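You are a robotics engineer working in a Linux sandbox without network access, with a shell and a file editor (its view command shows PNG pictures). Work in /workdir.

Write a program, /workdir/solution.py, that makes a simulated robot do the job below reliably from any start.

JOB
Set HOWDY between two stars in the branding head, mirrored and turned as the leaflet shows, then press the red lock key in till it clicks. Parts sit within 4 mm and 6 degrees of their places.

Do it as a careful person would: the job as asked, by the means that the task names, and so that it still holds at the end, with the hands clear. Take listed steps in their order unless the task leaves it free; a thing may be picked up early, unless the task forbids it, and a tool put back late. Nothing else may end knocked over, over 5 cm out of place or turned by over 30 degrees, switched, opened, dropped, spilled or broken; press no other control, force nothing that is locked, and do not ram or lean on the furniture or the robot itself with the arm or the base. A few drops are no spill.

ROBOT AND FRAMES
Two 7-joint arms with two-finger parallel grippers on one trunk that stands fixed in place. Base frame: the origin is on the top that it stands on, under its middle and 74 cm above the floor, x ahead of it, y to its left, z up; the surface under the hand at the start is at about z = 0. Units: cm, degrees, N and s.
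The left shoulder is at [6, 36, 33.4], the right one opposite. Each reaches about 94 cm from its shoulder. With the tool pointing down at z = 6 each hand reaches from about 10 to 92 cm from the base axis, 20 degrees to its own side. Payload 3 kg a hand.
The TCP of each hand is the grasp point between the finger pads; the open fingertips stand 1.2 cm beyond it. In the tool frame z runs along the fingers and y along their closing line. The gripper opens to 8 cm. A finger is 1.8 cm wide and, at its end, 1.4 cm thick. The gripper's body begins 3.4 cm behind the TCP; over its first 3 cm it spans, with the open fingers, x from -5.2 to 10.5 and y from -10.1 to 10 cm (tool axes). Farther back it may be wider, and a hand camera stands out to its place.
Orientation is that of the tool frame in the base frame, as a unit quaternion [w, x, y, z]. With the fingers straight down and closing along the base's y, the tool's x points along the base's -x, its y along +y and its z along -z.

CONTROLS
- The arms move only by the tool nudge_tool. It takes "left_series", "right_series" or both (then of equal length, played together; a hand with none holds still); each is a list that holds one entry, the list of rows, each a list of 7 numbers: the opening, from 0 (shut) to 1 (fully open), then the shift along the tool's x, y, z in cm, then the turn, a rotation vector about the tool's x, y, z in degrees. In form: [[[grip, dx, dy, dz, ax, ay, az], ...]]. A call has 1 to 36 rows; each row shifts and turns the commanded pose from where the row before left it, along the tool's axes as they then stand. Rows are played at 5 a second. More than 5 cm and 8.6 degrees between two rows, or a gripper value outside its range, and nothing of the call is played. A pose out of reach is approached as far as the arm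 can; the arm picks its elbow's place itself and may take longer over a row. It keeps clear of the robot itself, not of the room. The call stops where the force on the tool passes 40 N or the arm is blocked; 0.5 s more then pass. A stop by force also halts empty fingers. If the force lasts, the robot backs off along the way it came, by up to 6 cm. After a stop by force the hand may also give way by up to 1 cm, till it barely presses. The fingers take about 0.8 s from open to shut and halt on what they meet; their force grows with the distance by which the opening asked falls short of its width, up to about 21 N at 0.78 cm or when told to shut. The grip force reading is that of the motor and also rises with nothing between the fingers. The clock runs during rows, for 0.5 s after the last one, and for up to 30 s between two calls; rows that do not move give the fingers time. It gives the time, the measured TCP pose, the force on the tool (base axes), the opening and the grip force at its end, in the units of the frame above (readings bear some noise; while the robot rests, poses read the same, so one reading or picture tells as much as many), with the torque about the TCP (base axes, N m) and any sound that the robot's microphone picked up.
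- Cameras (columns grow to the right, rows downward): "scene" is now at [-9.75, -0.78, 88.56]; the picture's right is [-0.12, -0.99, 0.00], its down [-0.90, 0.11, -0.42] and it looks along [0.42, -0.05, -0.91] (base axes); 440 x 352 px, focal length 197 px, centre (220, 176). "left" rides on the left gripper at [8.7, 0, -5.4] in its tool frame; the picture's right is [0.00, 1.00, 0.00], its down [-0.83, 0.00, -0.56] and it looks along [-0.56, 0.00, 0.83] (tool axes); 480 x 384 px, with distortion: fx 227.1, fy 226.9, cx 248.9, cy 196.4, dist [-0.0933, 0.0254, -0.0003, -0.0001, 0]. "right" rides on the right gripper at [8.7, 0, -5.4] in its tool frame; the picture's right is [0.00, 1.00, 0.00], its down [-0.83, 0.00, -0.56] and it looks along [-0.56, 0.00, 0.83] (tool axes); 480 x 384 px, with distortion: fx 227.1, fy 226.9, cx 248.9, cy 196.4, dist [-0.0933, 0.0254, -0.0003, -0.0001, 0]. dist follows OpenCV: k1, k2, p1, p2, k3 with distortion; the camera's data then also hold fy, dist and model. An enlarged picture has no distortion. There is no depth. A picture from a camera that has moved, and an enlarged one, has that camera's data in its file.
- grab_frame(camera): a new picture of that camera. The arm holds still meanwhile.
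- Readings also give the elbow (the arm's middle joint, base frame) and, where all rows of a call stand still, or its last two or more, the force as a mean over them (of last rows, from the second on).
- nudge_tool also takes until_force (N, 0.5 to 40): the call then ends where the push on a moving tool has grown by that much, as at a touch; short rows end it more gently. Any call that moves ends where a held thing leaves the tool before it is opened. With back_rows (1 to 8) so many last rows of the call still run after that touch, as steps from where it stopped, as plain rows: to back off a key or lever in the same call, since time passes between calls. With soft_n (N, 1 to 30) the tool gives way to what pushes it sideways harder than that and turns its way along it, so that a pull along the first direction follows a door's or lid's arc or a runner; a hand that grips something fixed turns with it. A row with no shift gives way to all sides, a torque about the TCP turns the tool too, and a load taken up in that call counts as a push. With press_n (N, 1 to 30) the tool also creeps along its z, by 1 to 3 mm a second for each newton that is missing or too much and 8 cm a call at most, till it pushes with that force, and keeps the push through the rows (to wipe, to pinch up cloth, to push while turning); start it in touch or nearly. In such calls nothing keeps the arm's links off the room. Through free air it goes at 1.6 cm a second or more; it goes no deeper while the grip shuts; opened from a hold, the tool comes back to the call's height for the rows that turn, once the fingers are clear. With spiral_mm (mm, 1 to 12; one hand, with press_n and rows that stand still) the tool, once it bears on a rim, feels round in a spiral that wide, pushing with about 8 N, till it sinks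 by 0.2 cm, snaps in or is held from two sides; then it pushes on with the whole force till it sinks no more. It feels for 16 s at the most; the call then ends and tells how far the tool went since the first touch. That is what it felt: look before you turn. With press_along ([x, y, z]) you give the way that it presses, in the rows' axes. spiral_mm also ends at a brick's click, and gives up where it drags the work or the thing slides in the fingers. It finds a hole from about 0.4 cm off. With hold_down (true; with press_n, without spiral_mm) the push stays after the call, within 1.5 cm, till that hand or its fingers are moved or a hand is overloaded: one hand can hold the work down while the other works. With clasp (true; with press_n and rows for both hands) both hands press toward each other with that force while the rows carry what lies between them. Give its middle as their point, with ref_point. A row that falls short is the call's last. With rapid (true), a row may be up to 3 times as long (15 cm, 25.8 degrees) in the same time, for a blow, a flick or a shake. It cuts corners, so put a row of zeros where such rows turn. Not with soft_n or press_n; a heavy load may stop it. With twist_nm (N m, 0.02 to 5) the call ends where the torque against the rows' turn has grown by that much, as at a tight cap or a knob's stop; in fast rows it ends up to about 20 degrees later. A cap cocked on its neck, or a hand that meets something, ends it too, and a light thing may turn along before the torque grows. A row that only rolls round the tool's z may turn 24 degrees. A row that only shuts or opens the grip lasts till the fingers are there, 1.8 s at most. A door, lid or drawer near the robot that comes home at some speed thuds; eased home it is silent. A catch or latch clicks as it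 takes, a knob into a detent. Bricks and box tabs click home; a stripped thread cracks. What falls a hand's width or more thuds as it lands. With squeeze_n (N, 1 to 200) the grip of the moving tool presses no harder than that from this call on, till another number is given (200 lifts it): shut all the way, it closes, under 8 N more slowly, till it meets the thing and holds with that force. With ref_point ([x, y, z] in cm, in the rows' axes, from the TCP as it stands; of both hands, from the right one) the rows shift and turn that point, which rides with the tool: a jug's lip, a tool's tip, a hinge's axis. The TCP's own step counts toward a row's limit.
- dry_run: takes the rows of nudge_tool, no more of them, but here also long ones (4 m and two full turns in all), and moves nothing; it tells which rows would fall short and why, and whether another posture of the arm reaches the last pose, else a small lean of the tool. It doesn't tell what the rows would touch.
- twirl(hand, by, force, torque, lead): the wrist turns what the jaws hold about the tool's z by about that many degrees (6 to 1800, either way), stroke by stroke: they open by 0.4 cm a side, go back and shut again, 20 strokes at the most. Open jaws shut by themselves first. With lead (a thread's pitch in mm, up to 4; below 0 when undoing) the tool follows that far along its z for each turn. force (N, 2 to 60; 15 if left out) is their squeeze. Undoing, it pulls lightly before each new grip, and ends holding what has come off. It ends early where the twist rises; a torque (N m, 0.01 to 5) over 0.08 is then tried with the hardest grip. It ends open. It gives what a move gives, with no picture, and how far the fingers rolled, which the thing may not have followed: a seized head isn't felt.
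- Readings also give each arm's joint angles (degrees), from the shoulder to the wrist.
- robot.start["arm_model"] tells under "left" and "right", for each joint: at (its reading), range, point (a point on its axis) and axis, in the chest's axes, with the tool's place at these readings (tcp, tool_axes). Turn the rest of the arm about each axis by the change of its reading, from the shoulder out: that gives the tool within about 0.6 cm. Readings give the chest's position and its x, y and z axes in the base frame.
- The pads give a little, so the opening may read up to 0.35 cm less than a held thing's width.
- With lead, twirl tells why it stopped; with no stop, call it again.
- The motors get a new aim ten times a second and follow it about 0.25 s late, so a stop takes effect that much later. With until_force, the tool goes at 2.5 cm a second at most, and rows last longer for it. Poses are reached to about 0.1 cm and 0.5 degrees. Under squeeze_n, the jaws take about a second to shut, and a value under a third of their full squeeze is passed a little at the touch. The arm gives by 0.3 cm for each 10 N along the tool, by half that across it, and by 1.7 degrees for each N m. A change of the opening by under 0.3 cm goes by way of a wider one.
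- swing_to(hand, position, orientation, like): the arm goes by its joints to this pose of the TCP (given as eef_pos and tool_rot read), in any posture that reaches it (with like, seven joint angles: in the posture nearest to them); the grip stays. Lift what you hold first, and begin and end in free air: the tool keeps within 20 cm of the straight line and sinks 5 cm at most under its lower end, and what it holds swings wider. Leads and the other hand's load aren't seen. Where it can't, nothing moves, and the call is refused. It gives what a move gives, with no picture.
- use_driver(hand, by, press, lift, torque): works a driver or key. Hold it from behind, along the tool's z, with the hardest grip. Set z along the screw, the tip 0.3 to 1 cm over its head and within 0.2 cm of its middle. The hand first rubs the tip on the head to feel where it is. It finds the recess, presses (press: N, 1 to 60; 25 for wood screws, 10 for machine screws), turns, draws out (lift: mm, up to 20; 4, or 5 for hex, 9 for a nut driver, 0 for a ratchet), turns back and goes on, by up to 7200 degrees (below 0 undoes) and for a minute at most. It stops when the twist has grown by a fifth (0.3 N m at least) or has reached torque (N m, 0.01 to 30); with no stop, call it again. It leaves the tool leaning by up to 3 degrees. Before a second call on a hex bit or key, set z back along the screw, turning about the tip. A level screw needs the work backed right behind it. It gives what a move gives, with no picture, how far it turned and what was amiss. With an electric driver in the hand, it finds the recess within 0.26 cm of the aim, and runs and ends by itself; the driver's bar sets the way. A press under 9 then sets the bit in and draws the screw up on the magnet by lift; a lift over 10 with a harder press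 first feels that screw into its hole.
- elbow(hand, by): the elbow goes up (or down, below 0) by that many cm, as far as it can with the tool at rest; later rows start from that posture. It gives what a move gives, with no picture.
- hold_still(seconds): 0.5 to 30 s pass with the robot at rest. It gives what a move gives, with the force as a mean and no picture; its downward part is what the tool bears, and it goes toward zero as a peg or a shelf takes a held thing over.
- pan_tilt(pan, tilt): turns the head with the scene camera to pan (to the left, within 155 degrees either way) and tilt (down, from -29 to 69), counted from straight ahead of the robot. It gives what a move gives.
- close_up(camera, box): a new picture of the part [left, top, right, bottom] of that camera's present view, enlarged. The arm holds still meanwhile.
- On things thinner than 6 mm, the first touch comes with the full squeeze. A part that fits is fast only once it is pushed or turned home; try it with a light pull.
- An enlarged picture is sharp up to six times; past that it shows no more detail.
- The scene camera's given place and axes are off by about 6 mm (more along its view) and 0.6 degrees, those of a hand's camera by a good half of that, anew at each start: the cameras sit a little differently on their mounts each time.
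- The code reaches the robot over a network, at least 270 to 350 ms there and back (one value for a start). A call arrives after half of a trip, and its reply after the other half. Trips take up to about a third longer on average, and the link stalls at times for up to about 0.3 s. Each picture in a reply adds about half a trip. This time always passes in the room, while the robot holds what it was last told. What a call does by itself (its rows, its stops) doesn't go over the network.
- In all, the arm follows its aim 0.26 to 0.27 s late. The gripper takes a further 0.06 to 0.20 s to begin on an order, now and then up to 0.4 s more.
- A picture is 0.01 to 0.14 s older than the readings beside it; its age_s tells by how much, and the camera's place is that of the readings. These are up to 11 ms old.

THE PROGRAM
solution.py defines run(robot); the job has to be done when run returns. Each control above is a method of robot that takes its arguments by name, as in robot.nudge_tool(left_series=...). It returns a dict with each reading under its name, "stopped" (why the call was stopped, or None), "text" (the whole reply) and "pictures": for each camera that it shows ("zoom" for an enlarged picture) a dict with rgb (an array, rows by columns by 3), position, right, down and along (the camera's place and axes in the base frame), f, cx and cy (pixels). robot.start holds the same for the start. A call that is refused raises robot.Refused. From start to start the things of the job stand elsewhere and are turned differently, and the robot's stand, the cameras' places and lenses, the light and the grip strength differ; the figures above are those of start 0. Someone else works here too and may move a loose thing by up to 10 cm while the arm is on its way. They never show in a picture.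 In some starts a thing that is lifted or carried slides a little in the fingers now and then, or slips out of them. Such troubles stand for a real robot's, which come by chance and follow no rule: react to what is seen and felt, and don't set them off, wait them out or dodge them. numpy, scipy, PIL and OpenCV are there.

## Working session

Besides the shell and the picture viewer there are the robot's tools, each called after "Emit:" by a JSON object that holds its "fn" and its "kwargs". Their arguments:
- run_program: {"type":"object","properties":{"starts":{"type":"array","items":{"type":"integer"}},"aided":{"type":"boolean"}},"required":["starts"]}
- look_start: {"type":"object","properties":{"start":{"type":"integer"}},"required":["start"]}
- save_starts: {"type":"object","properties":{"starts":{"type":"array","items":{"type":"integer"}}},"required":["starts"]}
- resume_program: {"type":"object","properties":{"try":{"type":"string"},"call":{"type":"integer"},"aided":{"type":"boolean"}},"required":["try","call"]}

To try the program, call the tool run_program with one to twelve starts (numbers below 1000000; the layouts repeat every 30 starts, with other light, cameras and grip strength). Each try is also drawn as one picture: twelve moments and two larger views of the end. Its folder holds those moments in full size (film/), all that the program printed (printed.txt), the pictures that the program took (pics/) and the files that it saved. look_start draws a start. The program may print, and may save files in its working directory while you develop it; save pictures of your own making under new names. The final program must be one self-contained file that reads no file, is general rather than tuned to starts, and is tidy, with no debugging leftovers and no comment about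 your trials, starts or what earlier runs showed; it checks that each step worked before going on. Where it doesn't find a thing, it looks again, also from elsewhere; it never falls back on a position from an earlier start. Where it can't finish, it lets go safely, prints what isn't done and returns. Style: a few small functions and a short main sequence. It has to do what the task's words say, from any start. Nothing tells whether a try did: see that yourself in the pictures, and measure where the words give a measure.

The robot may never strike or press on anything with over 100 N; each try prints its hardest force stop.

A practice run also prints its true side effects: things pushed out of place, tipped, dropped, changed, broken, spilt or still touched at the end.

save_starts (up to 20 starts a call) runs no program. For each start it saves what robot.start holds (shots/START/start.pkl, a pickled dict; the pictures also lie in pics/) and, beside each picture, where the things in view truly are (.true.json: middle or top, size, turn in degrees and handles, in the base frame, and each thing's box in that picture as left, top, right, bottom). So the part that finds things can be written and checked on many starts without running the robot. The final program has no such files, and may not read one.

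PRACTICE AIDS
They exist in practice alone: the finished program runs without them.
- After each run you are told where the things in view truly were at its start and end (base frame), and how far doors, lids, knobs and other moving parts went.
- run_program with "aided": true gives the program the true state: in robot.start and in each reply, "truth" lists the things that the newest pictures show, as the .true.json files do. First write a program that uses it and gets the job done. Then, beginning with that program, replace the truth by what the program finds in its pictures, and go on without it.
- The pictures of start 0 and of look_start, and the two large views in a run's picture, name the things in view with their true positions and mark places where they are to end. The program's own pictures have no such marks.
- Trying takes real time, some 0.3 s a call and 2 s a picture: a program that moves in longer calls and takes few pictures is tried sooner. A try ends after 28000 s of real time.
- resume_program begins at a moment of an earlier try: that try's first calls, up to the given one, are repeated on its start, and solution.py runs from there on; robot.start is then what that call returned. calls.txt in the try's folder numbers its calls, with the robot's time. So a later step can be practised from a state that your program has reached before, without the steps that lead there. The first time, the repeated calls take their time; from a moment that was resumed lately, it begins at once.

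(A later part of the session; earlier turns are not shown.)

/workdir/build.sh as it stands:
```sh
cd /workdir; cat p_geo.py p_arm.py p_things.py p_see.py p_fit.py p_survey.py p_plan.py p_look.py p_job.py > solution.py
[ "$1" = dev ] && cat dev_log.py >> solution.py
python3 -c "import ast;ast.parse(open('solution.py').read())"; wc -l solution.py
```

```bash
cd /workdir && sh build.sh && ls runs | tail -20 && cat dev_log.py && cat t_plan.py && cat t_pr7.py exp7.py mk4.py
```

```text
1402 solution.py
029_start27
029_start29
029_start3
029_start5
029_start6
029_start7
030_start12
030_start15
030_start16
030_start22
030_start24
030_start26
030_start27
030_start28
030_start29
030_start3
030_start5
030_start9
031_start28
032_start28


# ---- dev only
import pickle, time, traceback
np.set_printoptions(precision=2,suppress=True,linewidth=170)

_vi=View.__init__
def _vinit(s,p,a): _vi(s,p,a); s.picture=p
View.__init__=_vinit
LOG=open('log.txt','w'); SHEET=[]; STATE={}; KEEP=[]
def log(*a):
    print('%5.0f'%max([x.state['time'] for x in STATE['b'].arms] if 'b' in STATE else [0]),*a,file=LOG,flush=True)
def overlay(v,kind,frame,text):
    im=v.picture['rgb'].copy(); P=outline(kind) if isinstance(kind,str) else kind
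    facing=(P[:,2:]*(apply(inv(frame),[v.eye])-P[:,0])[:,None]).sum(2).max(1)>0
    for u in np.clip(v.project(apply(frame,P[facing,0])),-999,999): cv2.circle(im,tuple(np.round(u*8).astype(int).tolist()),12,(0,255,255),-1,cv2.LINE_AA,3)
    im=cv2.resize(im,(260,208),interpolation=cv2.INTER_AREA); cv2.putText(im,text,(3,14),0,.45,(255,255,0),1,cv2.LINE_AA); SHEET.append(im)
def wrap(name,after=None,before=None,owner=None):
    f=getattr(owner,name) if owner else globals()[name]
    def g(*a,**k):
        if before: before(*a,**k)
        r=f(*a,**k)
        if after: after(r,*a,**k)
        return r
    setattr(owner,name,g) if owner else globals().__setitem__(name,g)
def who():
    return [s.name for s in traceback.extract_stack() if s.name not in('g','who','<lambda>','<listcomp>','ff','refined','<genexpr>')][-1]
def ff(r,views,kind,frame,spread,*a,**k):
    w=who()
    if w in('best_fit','tumbled_part'): return
    g=gap(frame,r[0]); log('  ',w,'s %.2f'%r[1],g[0],g[1].round(1),'#%d'%len(SHEET)); overlay(views[-1],kind,r[0],'%d %s %.2f'%(len(SHEET),w,r[1]))
    KEEP.append((w,[(v.picture,v.arm.correction) for v in views],kind,frame,spread,a,r))
def bf(r,views,guesses,tilt=0):
    if not guesses: return
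    log('   best_fit',len(views),len(guesses),r[0].kind,'s %.2f'%r[1],r[0].middle,r[0].frame[2,:3].round(1),'%.0f'%bearing(r[0].frame[:,0]),'#%d'%len(SHEET))
    overlay(views[-1],r[0].kind,r[0].frame,'%d insp %.2f'%(len(SHEET),r[1]))
    KEEP.append(('best_fit',[(v.picture,v.arm.correction) for v in views],[(g.kind,g.frame) for g in guesses],(r[0].kind,r[0].frame,r[1])))
def cal(r,views,_,place,spread,**k):
    if len(spread)==9:
        log('cal',r[0][0],r[1]); KEEP.append(('cal',[(v.picture,v.arm.correction) for v in views],STATE['b'].head,r))
        for v in views[::4]: overlay(v,'head',place(r[0],v)[0],'%d cal'%len(SHEET))
wrap('inspect',lambda r,b,p,reach,k:log('   inspect',p,reach,k,'->',r and r.kind))
def wr(b,p):
    for v in _wr(b,p):
        yield v
        STATE['last']=v
_wr=walk_round; walk_round=wr
wrap('shows_top',lambda r,v,p:r or log('   shows_top NO',p.kind))
wrap('fit_frame',ff); wrap('best_fit',bf); wrap('fit',cal)
wrap('__init__',lambda r,b,robot:STATE.update(b=b),owner=Bench)
wrap('overview',lambda r,b:KEEP.append(('tiles',[(v.picture,v.arm.name) for v in r])))
wrap('list_parts',lambda r,b,v:log('parts',[(p.kind,*p.middle[:2].round(1).tolist(),round(p.frame[2,2])) for p in b.loose],'seated',len(b.seated),'head',b.head[:2,3],'%.1f'%bearing(b.head[:,0])))
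wrap('next_carry',lambda r,b,p,due:r[0] and log('PLAN',p.kind,r[0].arm.name,'cost %.1f'%r[0].cost,'last',r[1],r[0].goal[:3,3],'lean %.0f'%np.degrees(np.arcsin((p.frame@r[0].grip)[2,0])),'grip',r[0].grip[:3,3],r[0].above_start.round()))
wrap('way_out',lambda r,b,p:log('PULL',p.kind,p.middle,r))
def mv(r,a,goal,step=3,**k):
    if a.state['stopped'] or step<0.3: log('     move',a.name,k,'step',step,'left',goal[:3,3]-a.tcp[:3,3],'F',a.read('wrist_force'),str(a.state['stopped'])[:40],a.state.get('heard') or '')
wrap('move',mv,owner=Arm)
wrap('set_grip',lambda r,a,o:log('     grip',r) if o==0 else 0,owner=Arm)
wrap('call',lambda r,a,c,**k:log('HEARD',c,a.state['heard']) if a.state.get('heard') else 0,owner=Arm)
wrap('__init__',lambda r,s,*a:log('SETBACK',*a),owner=Setback)
def sw(r,a,goal):
    d=np.abs(a.joints-goal).max()
    if d>15: log('   swing off by %.0f'%d,a.joints.round(),goal.round())
wrap('swing',sw,owner=Arm)
_run=run
def run(robot):
    t0=time.time()
    try: _run(robot)
    except Exception: print(traceback.format_exc()[-900:])
    print('real %.0f s, sim %.0f s'%(time.time()-t0,max(a.state['time'] for a in STATE['b'].arms)))
    for n in range(0,len(SHEET),36):
        I=SHEET[n:n+36]; I=I+[I[0]*0]*(-len(I)%6); cv2.imwrite('sheet%d.jpg'%(n//36),np.vstack([np.hstack(I[i:i+6]) for i in range(0,len(I),6)])[...,::-1])
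    for k in KEEP:
        for pic,_ in k[1]:
            if isinstance(pic['rgb'],np.ndarray) and pic['rgb'].ndim==3: pic['rgb']=cv2.imencode('.jpg',pic['rgb'],[1,95])[1]
    pickle.dump(KEEP,open('keep.pkl','wb'))
import sys,os; MODE=os.environ.get("MODE")
exec(''.join(open(f).read() for f in('p_geo.py','p_arm.py','p_things.py','p_see.py','p_plan.py','dev_truth.py')))
import pickle,time
class R: pass
L=pickle.load(open('layouts.pkl','rb'))
for k in (map(int,sys.argv[1:]) if sys.argv[1:] else range(30)):
    r=R(); r.start=pickle.load(open(f'shots/{k}/start.pkl','rb')); b=Bench(r); truth_bench(b,L[k]); t0=time.time(); out=[]
    for kind in ORDER:
        p=next(p for p in b.loose if p.kind==kind); b.loose.remove(p); o=kind+('*' if p.frame[2,2]<.5 else '')+':'
        for i in range(4):
            try: w,n=next_carry(b,p,True)
            except Setback: w=None
            if not w: o+='FAIL(%.0f,%.0f)'%tuple(p.frame[:2,3]); break
            lean=np.degrees(np.arcsin((p.frame@w.grip)[2,0]))
            o+='%s%s%.1f%s%s '%('~' if np.abs(w.grip[:3,1]).max()<.99 else '',w.arm.name[0],w.cost,'' if abs(lean)<1 else '/%d'%round(lean),'!' if max(abs(w.above_start[4]),abs(w.above_goal[4]))>100 else '@' if w.above_start[1]>60 and w.above_start[3]>140 else '')
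            for q0,q1 in((w.arm.home,w.above_start),(w.above_start,w.above_goal),(w.above_goal,w.arm.home)):
                st=w.arm.state,w.arm.other.state; w.arm.state={w.arm.name+'_joint angles':q0}; w.arm.other.state={w.arm.other.name+'_joint angles':w.arm.other.home}
                rt=w.arm.route(q1,True); o+='X' if rt is None else 'v' if len(rt)>2 else ''; w.arm.state,w.arm.other.state=st
            p=Part(p.kind,w.goal).levelled().on(0)
            if n==1: break
        b.seated.append(kind); out.append(o)
    print(k,'%.0fs'%(time.time()-t0),''.join(out),flush=True)
exec(open('t_lib.py').read())
import re,collections
D=pickle.load(open('runs/032_start28/probe.pkl','rb'))
def code(t):
    if 'REF' in t: return 'R'
    if 'fall short' not in t: return 'O'
    if 'no clear posture' in t or 'no posture' in t: return '.'
    return 'p'
print(collections.Counter(re.sub(r'[-\d.]+','#',t)[:230] for *_,t in D).most_common(12))
b=Bench(NS(start=pickle.load(open('shots/0/start.pkl','rb')))); b.walls[1:]=[]
for name,roll in(('left',0),('left',25),('left',-25),('right',0)):
    arm=b.arms[name=='right']; print(name,roll)
    for lean in sorted({d[2] for d in D if d[0]==name and d[3]==roll}):
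        S=[d for d in D if d[0]==name and d[3]==roll and d[2]==lean]
        G=np.array([shift(15.92,-29.42,2.15)@tool_axes(d[1],lean)@turn('x',roll)@shift(z=-FINGERTIP) for d in S])
        q,c=arm.postures(G,HOVER)
        print('%4d'%lean,' '.join(code(d[4])+('%4.1f'%x if np.isfinite(x) else '    ') for d,x in zip(S,c)))
def rows_to(frames,start,op):
    out=[]
    for f in frames:
        w,t=gap(start,f); out.append([op,*map(float,w),*map(float,t)]); start=f
    return out
def run(robot):
    b=resumed(robot); L,R=b.arms; L.opening=3.0
    print(L.joints,R.joints,L.tcp[:3,3])
    part=Part('star',shift(15.92,-29.42,1.08)@turn('z',0)); D=[]
    r=robot.dry_run(left_series=[rows_to([shift(z=-3*k)@L.tcp for k in(1,2,3)],L.tcp,3/8)]); print(r['text'][:900]); print([k for k in r])
    for arm in (L,R):
        for yaw in range(0,360,20):
            for lean in (-56,-44,-32,-20,0,20,32,44,56):
                for roll in ((0,25,-25) if arm is L and abs(lean)<40 else (0,)):
                    G=shift(15.92,-29.42,2.15)@tool_axes(yaw,lean)@turn('x',roll)@shift(z=-FINGERTIP)
                    try: t=robot.dry_run(**{arm.name+'_series':[rows_to([shift(z=h)@G for h in(12,6,3,0)],arm.tcp,3/8)]})['text']
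                    except robot.Refused as e: t='REF '+str(e)
                    D.append((arm.name,yaw,lean,roll,t))
    pickle.dump(D,open('probe.pkl','wb'))
import sys,pickle
s=pickle.load(open('shots/0/start.pkl','rb'))
E_={'arm_model':s['arm_model'],'pictures':{k:{a:(None if a=='rgb' else b) for a,b in v.items()} for k,v in s['pictures'].items()}}
src=''.join(open(f).read() for f in 'p_geo.py p_arm.py p_things.py p_see.py p_fit.py p_survey.py p_plan.py p_look.py p_job.py'.split())
pre='''
import pickle
from numpy import array
np.set_printoptions(precision=1,suppress=True,linewidth=170)
EXTRA=%r
S0=%r
def resumed(robot):
    now=dict(robot.start); robot.start.update(S0); robot.start.update(EXTRA)
    for n in ('left','right'): robot.start['pictures'][n]['rgb']=np.zeros((384,480,3),'u1')
    b=Bench(robot)
    for a in b.arms: a.state=now
    return b
'''%(E_,{k:v for k,v in s.items() if k.endswith(('eef_pos','tool_rot')) or k=='chest position'})
open('solution.py','w').write(src+pre+open(sys.argv[1]).read())
```

```bash
cd /workdir && ls runs/030_start9 && cat runs/030_start9/printed.txt | head -40; grep -n -i "stop\|force" runs/030_start9/log.txt | head -40; grep -n -i "40 N\|force" runs/030_start9/calls.txt | grep -v until_force | head
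```

```text
calls.txt
film
film.png
keep.pkl
log.txt
pics
printed.txt
sheet0.jpg
sheet1.jpg
sheet2.jpg
sheet3.jpg
sheet4.jpg
sheet5.jpg
sheet6.jpg
sheet7.jpg
solution.py
Looking again, since the left arm does not see the Y where it was
Looking again, since the part slipped out of the fingers
DROP grip W [43.96  2.88  3.6 ]
Looking again, since dev drop
Looking again, since the part slipped out of the fingers
Looking again, since the part slipped out of the fingers
Looking again, since the part slipped out of the fingers
DROP channel star [31.32 -6.32  5.2 ]
Looking again, since dev drop
Looking again, since the fingers did not close on the star as they should
Looking again, since the fingers did not close on the star as they should
Done: the row is set and the key has clicked.
real 4306 s, sim 3326 s
23:  317      move left {'until_force': 2.5} step 0.2 left [-0.02  0.12 -0.5 ] F [ 0.  -0.8  0.3] stopped in row 15 (left hand): the force 
33:  373      move left {'until_force': 8} step 0.2 left [ 0.01 -0.08 -0.01] F [ 0.5 -0.4 -0.4] None 
34:  377      move left {'until_force': 6.5} step 0.06 left [-0.03  0.65  0.  ] F [-0.4 -1.3 -0.9] stopped in row 15 (left hand): the force 
35:  379      move left {'until_force': 6.5} step 0.06 left [-0.06  0.66 -0.06] F [-0.5 -0.9 -1.1] stopped in row 8 (left hand): the force  
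36:  381      move left {'until_force': 6.5} step 0.06 left [-0.1   0.65 -0.09] F [-0.3 -0.6 -1.2] stopped in row 6 (left hand): the force  
37:  384      move left {'until_force': 6.5} step 0.06 left [-0.06  0.67 -0.04] F [ 0.6 -1.3 -0.8] stopped in row 7 (left hand): the force  
38:  385      move left {'until_force': 6.5} step 0.06 left [-0.04  0.67 -0.08] F [ 3.1 -1.1 -1.4] stopped in row 4 (left hand): the force  
70:  587      move right {'until_force': 8} step 0.2 left [ 0.    0.15 -0.05] F [-0.8  0.5 -0.3] None 
71:  592      move right {'until_force': 6.5} step 0.06 left [0.   0.22 0.04] F [-0.3 -0.6 -0.3] stopped in row 20 (right hand): the forc 
72:  594      move right {'until_force': 6.5} step 0.06 left [0.04 0.18 0.02] F [ 0.7 -2.4  0.7] None 
82:  651      move right {} step 1.5 left [ 0.03 -0.04  2.74] F [-1.  -0.2  0.5] stopped in row 1 (right hand): the held  
110:  831      move right {'until_force': 2.5} step 0.2 left [ 0.02  0.06 -0.48] F [ 0.   0.4 -0.6] stopped in row 15 (right hand): the forc 
117:  921      move right {'until_force': 2.5} step 0.2 left [ 0.14 -0.01 -0.9 ] F [ 0.4 -0.4 -0.1] stopped in row 13 (right hand): the forc 
127:  994      move left {'until_force': 8} step 0.2 left [-0.04 -0.03 -0.08] F [-1.9 -0.4  0.1] None 
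128:  998      move left {'until_force': 6.5} step 0.06 left [-0.04  0.65 -0.01] F [-0.4 -1.2 -0.8] stopped in row 16 (left hand): the force 
129: 1000      move left {'until_force': 6.5} step 0.06 left [-0.01  0.65 -0.01] F [-0.5 -1.3 -0.8] stopped in row 5 (left hand): the force  
165: 1244      move right {'until_force': 2.5} step 0.2 left [-0.14 -0.19 -0.59] F [-0.5  0.5  1.1] stopped in row 15 (right hand): the forc 
175: 1316      move left {'until_force': 8} step 0.2 left [ 0.05  0.   -0.04] F [-0.2 -0.6 -1.2] None 
176: 1320      move left {'until_force': 6.5} step 0.06 left [-0.07  0.54 -0.01] F [ 0.  -0.9 -1.1] stopped in row 18 (left hand): the force 
177: 1322      move left {'until_force': 6.5} step 0.06 left [-0.07  0.54 -0.02] F [-0.7 -1.8 -1.5] stopped in row 6 (left hand): the force  
184: 1365      move right {'until_force': 5} step 0.4 left [-0.01  0.04 -0.06] F [-0.3 -0.2  0.4] stopped in row 2 (right hand): the force 
186: 1370      move right {} step 1.5 left [-0.03  0.01 -0.06] F [-0.9  0.6 -0.9] stopped in row 9 (right hand): the held  
211: 1491      move right {'until_force': 5} step 0.4 left [-0.06  0.09 -0.28] F [ 0.1 -0.7  1.2] stopped in row 5 (right hand): the force 
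213: 1510      move right {'until_force': 2.5} step 0.2 left [ 0.03 -0.02 -1.06] F [0.4 0.6 0.3] stopped in row 13 (right hand): the forc 
223: 1578      move left {'until_force': 8} step 0.2 left [-0.03  0.22  0.16] F [ 0.1  0.3 -0.4] None 
224: 1582      move left {'until_force': 6.5} step 0.06 left [-0.01  0.28 -0.15] F [ 0.8 -2.3 -1. ] stopped in row 20 (left hand): the force 
225: 1584      move left {'until_force': 6.5} step 0.06 left [-0.02  0.34 -0.05] F [ 0.6 -2.8 -1. ] stopped in row 5 (left hand): the force  
226: 1586      move left {'until_force': 6.5} step 0.06 left [-0.02  0.33 -0.05] F [-0.9 -1.3 -0.3] stopped in row 6 (left hand): the force  
234: 1620      move left {} step 1.5 left [-0.07  0.12 -0.03] F [ 0.7 -0.3  0.6] stopped in row 8 (left hand): the held t 
261: 1770      move right {} step 1.5 left [-0.01  0.    2.37] F [ 0.4 -0.3  0.5] stopped in row 1 (right hand): the held  
281: 1966      move right {'until_force': 5} step 0.4 left [ 0.06  0.22 -0.09] F [-0.2 -0.3 -0.4] stopped in row 6 (right hand): the force 
283: 1979      move right {'until_force': 2.5} step 0.2 left [-0.03  0.2  -0.5 ] F [ 0.5 -0.6  0.1] stopped in row 15 (right hand): the forc 
290: 2057      move right {'until_force': 2.5} step 0.2 left [-0.07  0.02 -0.71] F [-0.1 -0.3 -0.4] stopped in row 13 (right hand): the forc 
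300: 2128      move left {'until_force': 8} step 0.2 left [-0.   -0.06  0.03] F [-0.7  0.2 -0.1] None 
301: 2132      move left {'until_force': 6.5} step 0.06 left [-0.05  0.68 -0.04] F [-0.1 -0.1  0.8] stopped in row 15 (left hand): the force 
302: 2134      move left {'until_force': 6.5} step 0.06 left [-0.02  0.69  0.  ] F [-0.2 -1.7 -0.5] stopped in row 6 (left hand): the force  
303: 2136      move left {'until_force': 6.5} step 0.06 left [-0.02  0.67 -0.07] F [ 0.  -2.7 -1.1] stopped in row 7 (left hand): the force  
304: 2139      move left {'until_force': 6.5} step 0.06 left [ 0.    0.68 -0.06] F [ 0.2 -2.7 -1.3] stopped in row 7 (left hand): the force  
391: 2956      move right {'until_force': 2.5} step 0.2 left [-0.1  -0.03 -0.49] F [0.1 0.8 0.3] stopped in row 16 (right hand): the forc 
398: 3064      move right {'until_force': 2.5} step 0.2 left [ 0.01  0.05 -0.5 ] F [-0.2  0.2  0.5] stopped in row 15 (right hand): the forc 
```

```bash
cd /workdir && grep -v "until_force" runs/030_start9/log.txt | grep -i "stopped\|HEARD\|SETBACK" | cut -c1-170; echo; sed -n 345,410p runs/030_start9/log.txt | cut -c1-190; head -5 runs/030_start9/calls.txt | cut -c1-200
```

```text
  410 SETBACK the left arm does not see the Y where it was
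  650 SETBACK the part slipped out of the fingers
  651      move right {} step 1.5 left [ 0.03 -0.04  2.74] F [-1.  -0.2  0.5] stopped in row 1 (right hand): the held  
 1062 SETBACK dev drop
 1370      move right {} step 1.5 left [-0.03  0.01 -0.06] F [-0.9  0.6 -0.9] stopped in row 9 (right hand): the held  
 1370 SETBACK the part slipped out of the fingers
 1620      move left {} step 1.5 left [-0.07  0.12 -0.03] F [ 0.7 -0.3  0.6] stopped in row 8 (left hand): the held t 
 1620 SETBACK the part slipped out of the fingers
 1769 SETBACK the part slipped out of the fingers
 1770      move right {} step 1.5 left [-0.01  0.    2.37] F [ 0.4 -0.3  0.5] stopped in row 1 (right hand): the held  
 2200 SETBACK dev drop
 2448 SETBACK the fingers did not close on the star as they should
 2686 SETBACK the fingers did not close on the star as they should
 3320 HEARD nudge_tool snap

 2501    is_seated s 0.83 [ 0.01 -0.03 -0.06] [ 0.  0. -0.] #206
 2501    is_seated s 0.82 [ 0.07 -0.04 -0.02] [ 0.   0.  -0.1] #207
 2501    is_seated s 0.20 [-0.39 -0.09 -0.06] [ 0.  0. -2.] #208
 2501    add_standing_types s 0.35 [-0.33  0.16  0.81] [ 0.   0.  -2.7] #209
 2501    add_standing_types s 0.62 [-0.08  0.01  0.19] [0.  0.  1.3] #210
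 2501    add_standing_types s 0.37 [-0.32  0.17  0.71] [ 0.  0. -2.] #211
 2501    add_standing_types s 0.32 [-0.48 -0.01 -0.71] [ 0.  0. -6.] #212
 2501    add_standing_types s 0.32 [-0.47  0.16 -0.5 ] [ 0.   0.  -6.3] #213
 2501    add_standing_types s 0.28 [-0.32  0.13  0.23] [0.  0.  2.7] #214
 2501    add_standing_types s 0.21 [-0.33  0.28 -0.14] [ 0.   0.  -5.3] #215
 2529    best_fit 2 6 key s 0.97 [ 28.7  -21.68   2.5 ] [0. 0. 1.] 114 #216
 2529    inspect [ 28.82 -21.54   2.  ] 2.2 ['key'] -> key
 2586    best_fit 7 8 star s 0.90 [31.06 -6.21  3.17] [0.5 0.8 0.3] -145 #217
 2586    inspect [31.06 -6.48  2.  ] 2.2 ['star'] -> star
 2586 parts [('L', 30.2, 20.5, 1), ('A', 37.5, 25.8, 1), ('E', 37.4, 15.7, 1), ('key', 28.7, -21.7, 1), ('star', 31.1, -6.2, 0)] seated 6 head [31.07 -0.33] -87.3
 2611    best_fit 2 1 L s 0.33 [31.11 -4.6   2.75] [0. 0. 1.] 86 #218
 2625    swing off by 32 [ 47.  -1.  22. 150. -28.  26.  86.] [ 79.  -1. -11. 151. -29.  26.  87.]
 2638    best_fit 7 8 star s 0.90 [31.02 -6.18  3.19] [0.4 0.9 0.3] -144 #219
 2638    inspect [31.06 -6.21  3.17] 1.4 ['star'] -> star
 2638 PLAN star left cost 5.1 last False [ 18.   -12.     1.11] lean -0 grip [1.1  2.09 0.66] [ 59.   8.  -0. 139.  -0.  32. -93.]
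 2665    relocate s 1.00 [-0.01  0.    0.01] [0. 0. 0.] #220
 2672    relocate s 0.88 [ 0.01  0.   -0.03] [0.4 0.8 0.3] #221
 2682      grip 0.02
 2686 SETBACK the fingers did not close on the star as they should
 2738    head_in s 0.64 [0.09 0.06 0.  ] [0.  0.  0.7] #222
 2738    is_seated s 0.71 [ 0.05 -0.05  0.07] [0.  0.  0.5] #223
 2738    is_seated s 0.75 [ 0.02 -0.06  0.04] [0.  0.  0.6] #224
 2738    is_seated s 0.78 [ 0.01 -0.04  0.02] [0.  0.  0.1] #225
 2738    is_seated s 0.76 [ 0.03 -0.03  0.05] [0.  0.  0.1] #226
 2738    is_seated s 0.82 [ 0.03 -0.05  0.03] [ 0.   0.  -0.1] #227
 2738    is_seated s 0.81 [ 0.07 -0.05  0.05] [ 0.   0.  -0.2] #228
 2738    is_seated s 0.15 [-0.07 -0.06  0.07] [0.  0.  0.6] #229
 2738    add_standing_types s 0.35 [-0.36  0.19  0.76] [ 0.   0.  -5.4] #230
 2738    add_standing_types s 0.38 [-0.36  0.2   0.79] [ 0.   0.  -6.2] #231
 2738    add_standing_types s 0.39 [-0.28  0.51 -0.34] [0.  0.  6.3] #232
 2762    best_fit 2 6 key s 0.97 [ 28.7 -21.7   2.5] [0. 0. 1.] 114 #233
 2762    inspect [ 28.48 -21.6    2.  ] 2.2 ['key'] -> key
 2816    best_fit 7 8 star s 0.91 [31.25 -6.2   3.07] [ 0.2  0.9 -0.5] 109 #234
 2816    inspect [31.15 -5.95  2.  ] 2.2 ['star'] -> star
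 2816 parts [('A', 37.4, 25.7, 1), ('L', 30.2, 20.5, 1), ('E', 37.5, 15.7, 1), ('key', 28.7, -21.7, 1), ('star', 31.2, -6.2, 0)] seated 6 head [31.07 -0.34] -87.3
 2892    best_fit 8 8 star s 0.94 [31.22 -6.17  3.08] [ 0.2  0.9 -0.5] 108 #235
 2892    inspect [31.25 -6.2   3.07] 1.4 ['star'] -> star
 2892 PLAN star right cost 4.8 last False [ 46.  -45.    1.1] lean -0 grip [ 0.41  2.06 -1.2 ] [  50.   -5.   -0.  158.   -0.   27. -149.]
 2925    relocate s 1.05 [-0.05  0.03  0.04] [-0.1 -0.4  0.2] #236
 2932    relocate s 0.90 [-0.03 -0.02 -0.05] [ 0.2  0.9 -0.5] #237
 2938      grip 2.24
 2956      move right {'until_force': 2.5} step 0.2 left [-0.1  -0.03 -0.49] F [0.1 0.8 0.3] stopped in row 16 (right hand): the forc 
 3010    best_fit 5 1 star s 0.97 [ 45.96 -45.15   1.  ] [ 0.  1. -0.] -4 #238
 3010    inspect [ 46.  -45.    1.1] 1.4 ['star'] -> star
 3010 PLAN star right cost 0.7 last False [ 46. -45.   1.] lean -0 grip [-0.    0.73  0.  ] [-13.   4.  -0. 154.   0.  21. -99.]
 3036    relocate s 1.04 [0.01 0.   0.02] [ 0.   0.2 -0. ] #239
 3042    relocate s 1.05 [-0.02  0.   -0.02] [-0.  -0.1  0. ] #240
 3051      grip 2.1
 3064      move right {'until_force': 2.5} step 0.2 left [ 0.01  0.05 -0.5 ] F [-0.2  0.2  0.5] stopped in row 15 (right hand): the forc 
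 3115    best_fit 5 1 star s 0.96 [ 46.02 -45.08   1.  ] [0. 1. 0.] -46 #241
 3115    inspect [ 46. -45.   1.] 1.4 ['star'] -> star
 3115 PLAN star right cost 2.9 last False [ 18.   -12.     1.28] lean -32 grip [-0.    1.02  0.65] [   3.    4.  -19.  154.   81.   29. -136.]
 3122    relocate s 0.97 [-0.01  0.    0.09] [-0.   0.6 -0. ] #242
 3129    relocate s 1.02 [-0.    0.    0.04] [-0.   0.1 -0. ] #243
 3137      grip 2.1
 3154      move right {'until_force': 2.5} step 0.2 left [ 0.21  0.05 -0.8 ] F [-0.1  0.5  0.5] stopped in row 13 (right hand): the forc 
 3168    best_fit 2 2 star s 0.88 [ 17.81 -11.96   1.15] [-0. -0.  1.] -43 #244
 3168    inspect [ 18.   -12.     1.28] 1.4 ['star'] -> star
 3168 PLAN star left cost 2.2 last True [31.29 -5.16  2.75] lean -0 grip [ 0.4  -0.    1.33] [ 37.  18.  37. 137. -21.  30.  48.]
 3186    relocate s 1.08 [-0.1   0.01  0.  ] [ 0.  -0.  -0.3] #245
 3195    relocate s 1.07 [0.06 0.02 0.  ] [-0.   0.   0.1] #246
1 1.8 s nudge_tool
2 3.4 s nudge_tool
3 6.2 s swing_to
4 8.2 s swing_to
5 10.3 s swing_to
```

```bash
cd /workdir && awk '$1>=2160 && $1<=2470' runs/030_start9/log.txt | grep -v "is_seated\|add_standing" | cut -c1-190; cat dev_drop.py; grep -n "" runs/030_start9/calls.txt | awk '$2>2425 && $2<2455'
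```

```text
 2162    relocate s 1.15 [0.04 0.02 0.  ] [0. 0. 0.] #180
 2170    relocate s 1.14 [0.07 0.04 0.  ] [-0.  -0.  -0.1] #181
 2178      grip 1.92
 2200 DROP channel star [31.32 -6.32  5.2 ]
 2200 SETBACK dev drop
 2250    head_in s 0.66 [0.08 0.05 0.  ] [0.  0.  0.7] #182
 2273    best_fit 2 6 key s 0.89 [ 28.7 -21.7   2.5] [0. 0. 1.] 114 #196
 2273    inspect [ 28.46 -21.61   2.  ] 2.2 ['key'] -> key
 2328    best_fit 8 8 star s 0.86 [31.12 -6.04  3.14] [ 0.3  0.9 -0.4] 120 #197
 2328    inspect [30.91 -5.98  2.  ] 2.2 ['star'] -> star
 2328 parts [('A', 37.4, 25.7, 1), ('L', 30.2, 20.5, 1), ('E', 37.4, 16.0, 1), ('key', 28.7, -21.7, 1), ('star', 31.1, -6.0, 0)] seated 6 head [31.05 -0.33] -87.3
 2389    best_fit 8 8 star s 0.89 [30.98 -6.    3.21] [0.4 0.9 0.3] -140 #198
 2389    inspect [31.12 -6.04  3.14] 1.4 ['star'] -> star
 2389 PLAN star right cost 5.6 last False [ 46.   -45.     1.11] lean -0 grip [1.07 2.1  0.73] [  50.   -5.   -0.  158.   -0.   27. -161.]
 2428    relocate s 0.99 [-0.04  0.06 -0.11] [0.2 0.3 0.1] #199
 2434    relocate s 0.87 [-0.01  0.01 -0.01] [0.3 0.6 0.2] #200
 2444      grip 0.01
 2448 SETBACK the fingers did not close on the star as they should


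# ---- dev only: drop held parts in awkward places, to practise the recovery
DROPS={}
def drop_target(b,name,rng,part):
    L=sum(map(WIDTHS.get,b.seated))-7.5; H=b.head; sgn=rng.choice([-1,1])
    if name=='wedge': return H@shift(L+1+rng.uniform(.3,1),sgn*.35,4.9)@turn('x',sgn*rng.uniform(30,42))@turn('z',rng.choice([90,-90]))
    if name=='channel': return H@shift(min(6,L+rng.uniform(2,4)),0,5.2)@turn('y',sgn*48)
    if name=='head': return H@shift(rng.uniform(L+1,7),rng.uniform(-1.5,1.5),7)@turn('z',rng.uniform(0,360))@turn('x',rng.uniform(-20,20))
    if name=='leaflet': return b.leaflet@shift(rng.choice([-1,1])*rng.uniform(8,19),-0.9,3.2)@turn('x',rng.uniform(5,35))@turn('z',rng.uniform(0,360))
    if name=='shaft': return H@shift(sgn*1.9,rng.uniform(4.3,7),3.4)@turn('z',rng.uniform(0,360))@turn('x',rng.uniform(-30,30))
    if name=='grip': return H@shift(sgn*2.6,rng.uniform(10,15),3.6)@turn('z',rng.uniform(0,360))@turn('x',rng.uniform(-30,30))
    if name=='side': return H@shift(rng.uniform(-7,7),-3.9,3.6)@turn('z',rng.uniform(0,360))@turn('x',rng.uniform(-30,30))
    if name=='decoy':
        p=[q for q in b.loose if q.kind in 'AEL']; p=p[rng.integers(len(p))]
        return shift(*p.middle)@turn('z',rng.uniform(0,360))@shift(2.6,0,2.0)@turn('z',rng.uniform(0,360))
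    if name=='end': return H@shift(sgn*10.4,rng.uniform(-2,2),3.6)@turn('z',rng.uniform(0,360))@turn('x',rng.uniform(-30,30))
ATTEMPTS=16
NAMES=['wedge','leaflet','shaft','head','wedge','grip','channel','leaflet','shaft','end','side','wedge','decoy']
_take=take
def take(b,part,way):
    _take(b,part,way); n=len(b.seated)
    if not DROPS:
        seed=int(abs(b.arms[0].robot.start['left_eef_pos'][0])*100+abs(b.arms[0].robot.start['right_eef_pos'][1])*100); rng=np.random.default_rng(seed); k=seed%len(NAMES)
        DROPS.update(rng=rng,todo={int(i):NAMES[(k+j)%len(NAMES)] for j,i in enumerate(sorted(rng.choice(8,3,replace=False)))})
    if n in DROPS['todo'] and part.frame[2,2]>.9:
        name=DROPS['todo'].pop(n); rng=DROPS['rng']; arm=way.arm
        goals=np.array([drop_target(b,name,rng,part) for _ in range(90)]); tools=goals@way.grip
        postures,costs=arm.postures(tools,HOVER); costs[tools[:,2,2]>-.6]=np.inf; costs[apply(tools,HAND)[...,2].min(1)<4.1]=np.inf
        i=np.argmin(np.where(costs<5,0,costs))
        if not np.isfinite(costs[i]): log('DROP not possible',name); return
        arm.swing(postures[i]); arm.move(shift(z=1)@tools[i],until_force=3) and arm.move(tools[i],.3,until_force=2.5)
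        arm.set_grip(min(8,float(arm.read('gripper_width'))+1.5)); arm.rise(HOVER)
        log('DROP',name,part.kind,goals[i][:3,3]); print('DROP',name,part.kind,goals[i][:3,3])
        raise Setback('dev drop')
1077:1077 2426.2 s swing_to
1078:1078 2427.8 s nudge_tool
1079:1079 2428.2 s close_up
1080:1080 2432.6 s nudge_tool
1081:1081 2434.0 s nudge_tool
1082:1082 2434.3 s close_up
1083:1083 2437.0 s nudge_tool
1084:1084 2438.5 s nudge_tool
1085:1085 2440.5 s nudge_tool
1086:1086 2442.0 s nudge_tool
1087:1087 2443.7 s nudge_tool
1088:1088 2445.7 s nudge_tool
1089:1089 2448.2 s nudge_tool
1090:1090 2451.2 s swing_to
1091:1091 2454.1 s swing_to
```

```bash
cd /workdir && cat runs/030_start28/printed.txt | head -20; grep -v "is_seated\|add_standing" runs/030_start28/log.txt | grep "PLAN\|SETBACK\|PULL\|parts" | cut -c1-200 | head -60; cat dev_truth.py; python3 -c "
import pickle
L=pickle.load(open('layouts.pkl','rb'))
for t in L[28]: print(t)
" | cut -c1-250
```

```text
Looking again, since the left arm stopped short
Looking again, since the left arm found no free way
Looking again, since the left arm stopped short
Looking again, since no arm can reach the star
Looking again, since no arm can reach the star
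Looking again, since no arm can reach the star
Looking again, since no arm can reach the star
Looking again, since no arm can reach the star
Looking again, since no arm can reach the star
Looking again, since no arm can reach the star
Looking again, since no arm can reach the star
Looking again, since no arm can reach the star
Looking again, since no arm can reach the star
Looking again, since no arm can reach the star
Looking again, since no arm can reach the star
Looking again, since no arm can reach the star
Not done: set the star, set the Y, set the D, set the W, set the O, set the H, set the star, set the key, press the key home.
real 7116 s, sim 6451 s
  222 SETBACK the left arm found no free way
  388 parts [('O', 24.5, -7.7, 1), ('H', 43.4, 16.3, 1), ('D', 45.4, 22.4, 1), ('W', 41.3, -30.1, 1), ('L', 30.1, 24.2, 1), ('A', 37.1, 29.9, 1), ('E', 37.7, 19.3, 1), ('Y', 17.6, -22.2, 1), ('key', 3
  444 PLAN star left cost 9.8 last False [ 33.   -41.5    1.08] lean -25 grip [-1.07 -0.8  -0.95] [ 34.  48.  46. 103. -12.  41. -84.]
  496 SETBACK the left arm stopped short
  688 SETBACK the left arm found no free way
  690 SETBACK the left arm found no free way
 1315 parts [('O', 24.5, -7.7, 1), ('W', 41.3, -30.0, 1), ('H', 43.5, 16.3, 1), ('A', 37.1, 29.8, 1), ('L', 30.1, 24.2, 1), ('D', 45.4, 22.4, 1), ('E', 37.6, 19.4, 1), ('Y', 17.6, -22.1, 1), ('key', 3
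 1366 PLAN star left cost 11.4 last False [ 36.   -41.5    1.08] lean -32 grip [-1.55 -0.5  -0.42] [  55.   37.   23.  107.   31.   36. -103.]
 1407 SETBACK the left arm found no free way
 1622 SETBACK the left arm found no free way
 1784 SETBACK the left arm found no free way
 1983 parts [('H', 43.4, 16.3, 1), ('O', 24.7, -7.6, 1), ('A', 37.1, 29.9, 1), ('L', 30.1, 24.2, 1), ('W', 41.3, -30.1, 1), ('D', 45.4, 22.4, 1), ('Y', 17.6, -22.1, 1), ('E', 37.6, 19.4, 1), ('key', 3
 2024 PLAN star left cost 13.8 last False [ 33.   -41.5    1.08] lean -25 grip [-1.07 -0.8  -0.95] [ 34.  48.  46. 103. -12.  41. -84.]
 2059 SETBACK the left arm stopped short
 2181 SETBACK the left arm found no free way
 2348 SETBACK the right arm found no free way
 2385 SETBACK the left arm found no free way
 2490 parts [('O', 24.6, -7.6, 1), ('H', 43.4, 16.3, 1), ('A', 37.1, 29.9, 1), ('D', 45.5, 22.4, 1), ('L', 30.1, 24.3, 1), ('W', 41.3, -30.0, 1), ('Y', 17.6, -22.1, 1), ('E', 37.7, 19.4, 1), ('key', 3
 2567 SETBACK the left arm found no free way
 2567 SETBACK no arm can reach the star
 2803 parts [('H', 43.2, 16.1, 1), ('O', 24.5, -7.7, 1), ('W', 41.2, -30.2, 1), ('A', 37.1, 29.8, 1), ('L', 30.1, 24.2, 1), ('D', 45.4, 22.4, 1), ('E', 37.7, 19.3, 1), ('Y', 17.6, -22.1, 1), ('key', 3
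 2873 SETBACK no arm can reach the star
 3098 parts [('O', 24.6, -7.6, 1), ('A', 37.1, 29.9, 1), ('D', 45.5, 22.4, 1), ('H', 43.4, 16.3, 1), ('E', 37.7, 19.4, 1), ('L', 30.1, 24.2, 1), ('W', 41.3, -30.1, 1), ('Y', 17.6, -22.2, 1), ('key', 3
 3133 SETBACK no arm can reach the star
 3364 parts [('O', 24.6, -7.5, 1), ('L', 30.1, 24.3, 1), ('H', 43.4, 16.3, 1), ('D', 45.4, 22.4, 1), ('W', 41.2, -30.1, 1), ('A', 37.1, 29.9, 1), ('E', 37.6, 19.4, 1), ('Y', 17.6, -22.1, 1), ('key', 3
 3394 SETBACK no arm can reach the star
 3627 parts [('W', 41.3, -30.1, 1), ('O', 24.8, -7.6, 1), ('H', 43.3, 16.1, 1), ('A', 37.1, 29.8, 1), ('L', 30.1, 24.2, 1), ('E', 37.7, 19.4, 1), ('D', 45.4, 22.5, 1), ('Y', 17.6, -22.2, 1), ('key', 3
 3700 SETBACK no arm can reach the star
 3876 parts [('O', 24.6, -7.6, 1), ('H', 43.4, 16.3, 1), ('W', 41.3, -30.1, 1), ('D', 45.4, 22.4, 1), ('A', 37.1, 29.8, 1), ('L', 30.1, 24.2, 1), ('Y', 17.6, -22.1, 1), ('E', 37.6, 19.4, 1), ('key', 3
 3913 SETBACK no arm can reach the star
 4096 parts [('O', 24.6, -7.6, 1), ('A', 37.1, 29.9, 1), ('H', 43.4, 16.1, 1), ('D', 45.4, 22.4, 1), ('W', 41.3, -30.0, 1), ('L', 30.0, 24.2, 1), ('Y', 17.6, -22.1, 1), ('E', 37.6, 19.4, 1), ('key', 3
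 4162 SETBACK no arm can reach the star
 4310 SETBACK the left arm found no free way
 4385 parts [('W', 41.2, -30.1, 1), ('H', 43.4, 16.3, 1), ('A', 37.1, 29.9, 1), ('O', 24.6, -7.6, 1), ('D', 45.4, 22.4, 1), ('L', 30.1, 24.3, 1), ('E', 37.6, 19.4, 1), ('Y', 17.6, -22.1, 1), ('key', 3
 4413 SETBACK no arm can reach the star
 4628 parts [('H', 43.2, 16.1, 1), ('O', 24.6, -7.6, 1), ('W', 41.3, -30.0, 1), ('L', 30.1, 24.2, 1), ('D', 45.5, 22.4, 1), ('A', 37.2, 29.8, 1), ('Y', 17.6, -22.2, 1), ('E', 37.7, 19.4, 1), ('key', 3
 4679 SETBACK no arm can reach the star
 5150 SETBACK the left arm found no free way
 5475 parts [('O', 24.5, -7.7, 1), ('D', 45.4, 22.4, 1), ('H', 43.2, 16.2, 1), ('L', 30.1, 24.2, 1), ('W', 41.3, -30.1, 1), ('A', 37.1, 29.8, 1), ('Y', 17.6, -22.1, 1), ('E', 37.6, 19.4, 1), ('key', 3
 5547 SETBACK no arm can reach the star
 5770 parts [('O', 24.5, -7.6, 1), ('L', 30.1, 24.3, 1), ('H', 43.4, 16.3, 1), ('W', 41.3, -30.1, 1), ('D', 45.4, 22.4, 1), ('A', 37.1, 29.9, 1), ('E', 37.6, 19.4, 1), ('Y', 17.6, -22.1, 1), ('key', 3
 5844 SETBACK the left arm found no free way
 5844 SETBACK no arm can reach the star
 6108 parts [('O', 24.5, -7.7, 1), ('L', 30.1, 24.2, 1), ('W', 41.3, -30.0, 1), ('D', 45.4, 22.4, 1), ('A', 37.1, 29.9, 1), ('H', 43.5, 16.3, 1), ('Y', 17.6, -22.1, 1), ('E', 37.7, 19.3, 1), ('key', 3
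 6139 SETBACK no arm can reach the star
 6374 parts [('H', 43.4, 16.3, 1), ('O', 24.5, -7.7, 1), ('L', 30.1, 24.3, 1), ('A', 37.1, 29.9, 1), ('W', 41.3, -30.0, 1), ('E', 37.7, 19.4, 1), ('D', 45.4, 22.4, 1), ('Y', 17.6, -22.1, 1), ('key', 3
 6414 SETBACK no arm can reach the star

# ---- dev only
np.set_printoptions(precision=2,suppress=True,linewidth=170)
def kind_of(t):
    n=t['name']
    return 'star' if n=='star type' else 'key' if n=='lock key' else n[7].upper() if n.endswith(' type') else None
def truth_bench(bench,T,rng=np.random.default_rng(0)):
    m=np.ones(MAP_SHAPE,'u1'); m[[0,-1]]=0; m[:,[0,-1]]=0; bench.loose=[]
    for t in T:
        F=shift(*t['centre'][:2])@turn('z',t['yaw']); k=kind_of(t)
        c=(apply(F,np.array([(1,1,0),(1,-1,0),(-1,-1,0),(-1,1,0)])*t['size']/2)[:,:2]-MAP_CORNER)*MAP_SCALE
        if t['name']=='branding head': bench.head=F@shift(0,-7.6)
        cv2.fillPoly(m,[np.round(c[:,::-1]).astype('i4')],0)
        if 'leaflet' in t['name']: bench.leaflet=F@shift(0,-9.65); bench.walls.append(bench.leaflet_box(2))
        if k:
            p=Part(k,shift(z=t['centre'][2])@F)
            if t['tilt']:
                h=t['foot_top_z'][1]-t['foot_top_z'][0]
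                p.frame=p.frame@(turn('x',90*rng.choice([-1,1])) if abs(h-2)<0.04 else turn('y',90*rng.choice([-1,1])))
                p.frame[2,3]=p.span(p.frame[2,:3])/2
            bench.loose.append(p)
    bench.centre_line=bench.head[1,3]
    for s in(-1,1): cv2.circle(m,(int((36*s+66)*4),12),40,0,-1)
    bench.clutter=cv2.distanceTransform(m,cv2.DIST_L2,5)/MAP_SCALE
    bench.walls+=[(shift(50,bench.head[1,3]+s,13),(40,40,26)) for s in(-80,80)]
def yaw_of(f): return bearing(f[:,0])

_vi=View.__init__
def _vinit(s,p,a): _vi(s,p,a); s.picture=p
View.__init__=_vinit
{'name': 'branding head', 'centre': [39.6, 3.0, 1.3], 'size': [18.0, 20.8, 2.7], 'yaw': -90.0, 'tilt': 0, 'foot_top_z': [-0.1, 2.7]}
{'name': 'letter w type', 'centre': [41.3, -30.2, 1.2], 'size': [2.4, 2.0, 2.3], 'yaw': 162.0, 'tilt': 0, 'foot_top_z': [0.0, 2.3]}
{'name': 'lock key', 'centre': [37.9, -11.8, 1.7], 'size': [1.4, 2.0, 3.4], 'yaw': -107.0, 'tilt': 0, 'foot_top_z': [0.0, 3.4]}
{'name': 'gold wheel bead', 'centre': [31.0, 53.5, 1.5], 'size': [1.8, 1.8, 1.0], 'yaw': -90.0, 'tilt': 0, 'foot_top_z': [1.0, 2.0]}
{'name': 'orange barrel bead', 'centre': [31.0, 59.0, 2.0], 'size': [1.7, 1.7, 2.0], 'yaw': -90.0, 'tilt': 0, 'foot_top_z': [1.0, 3.0]}
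{'name': 'bead board', 'centre': [34.0, 59.0, 0.8], 'size': [17.0, 12.0, 1.6], 'yaw': -90.0, 'tilt': 0, 'foot_top_z': [0.0, 1.6]}
{'name': 'pink cube bead', 'centre': [31.0, 64.5, 1.8], 'size': [1.6, 1.6, 1.6], 'yaw': -90.0, 'tilt': 0, 'foot_top_z': [1.0, 2.6]}
{'name': 'sample hat pin', 'centre': [51.5, 70.5, 11.5], 'size': [11.0, 6.0, 23.0], 'yaw': -90.0, 'tilt': 0, 'foot_top_z': [0.0, 23.0]}
{'name': 'type board', 'centre': [33.7, 24.3, 0.4], 'size': [17.0, 15.0, 0.8], 'yaw': -87.0, 'tilt': 0, 'foot_top_z': [0.0, 0.8]}
{'name': 'red round bead', 'centre': [37.0, 56.2, 1.9], 'size': [2.0, 2.0, 1.8], 'yaw': -90.0, 'tilt': 0, 'foot_top_z': [1.0, 2.8]}
{'name': 'teal barrel bead', 'centre': [37.0, 61.8, 2.0], 'size': [1.7, 1.7, 2.0], 'yaw': -90.0, 'tilt': 0, 'foot_top_z': [1.0, 3.0]}
{'name': 'letter a type', 'centre': [37.0, 29.7, 2.0], 'size': [2.0, 2.0, 2.3], 'yaw': -87.0, 'tilt': 0, 'foot_top_z': [0.8, 3.1]}
{'name': 'star type', 'centre': [28.4, 13.1, 1.1], 'size': [2.2, 2.0, 2.3], 'yaw': 104.0, 'tilt': 90, 'foot_top_z': [0.0, 2.2]}
{'name': 'letter l type', 'centre': [30.1, 24.2, 2.0], 'size': [1.2, 2.0, 2.3], 'yaw': -87.0, 'tilt': 0, 'foot_top_z': [0.8, 3.1]}
{'name': 'howdy hat brand leaflet', 'centre': [65.3, 9.5, 13.3], 'size': [42.0, 19.3, 26.5], 'yaw': -87.0, 'tilt': 0, 'foot_top_z': [0.0, 26.5]}
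{'name': 'letter d type', 'centre': [45.4, 22.2, 1.2], 'size': [1.6, 2.0, 2.3], 'yaw': -96.0, 'tilt': 0, 'foot_top_z': [0.0, 2.3]}
{'name': 'letter h type', 'centre': [43.3, 16.1, 1.2], 'size': [1.8, 2.0, 2.3], 'yaw': 70.0, 'tilt': 0, 'foot_top_z': [0.0, 2.3]}
{'name': 'letter e type', 'centre': [37.5, 19.3, 2.0], 'size': [1.3, 2.0, 2.3], 'yaw': -87.0, 'tilt': 0, 'foot_top_z': [0.8, 3.1]}
{'name': 'letter o type', 'centre': [24.5, -7.7, 1.2], 'size': [1.9, 2.0, 2.3], 'yaw': -173.0, 'tilt': 0, 'foot_top_z': [0.0, 2.3]}
{'name': 'type board', 'centre': [24.5, -21.5, 0.4], 'size': [17.0, 15.0, 0.8], 'yaw': -77.0, 'tilt': 0, 'foot_top_z': [0.0, 0.8]}
{'name': 'star type', 'centre': [15.9, -29.5, 1.1], 'size': [2.2, 2.0, 2.3], 'yaw': -22.0, 'tilt': 90, 'foot_top_z': [0.0, 2.2]}
{'name': 'letter y type', 'centre': [17.9, -22.2, 2.0], 'size': [1.4, 2.0, 2.3], 'yaw': 135.0, 'tilt': 0, 'foot_top_z': [0.8, 3.1]}
```

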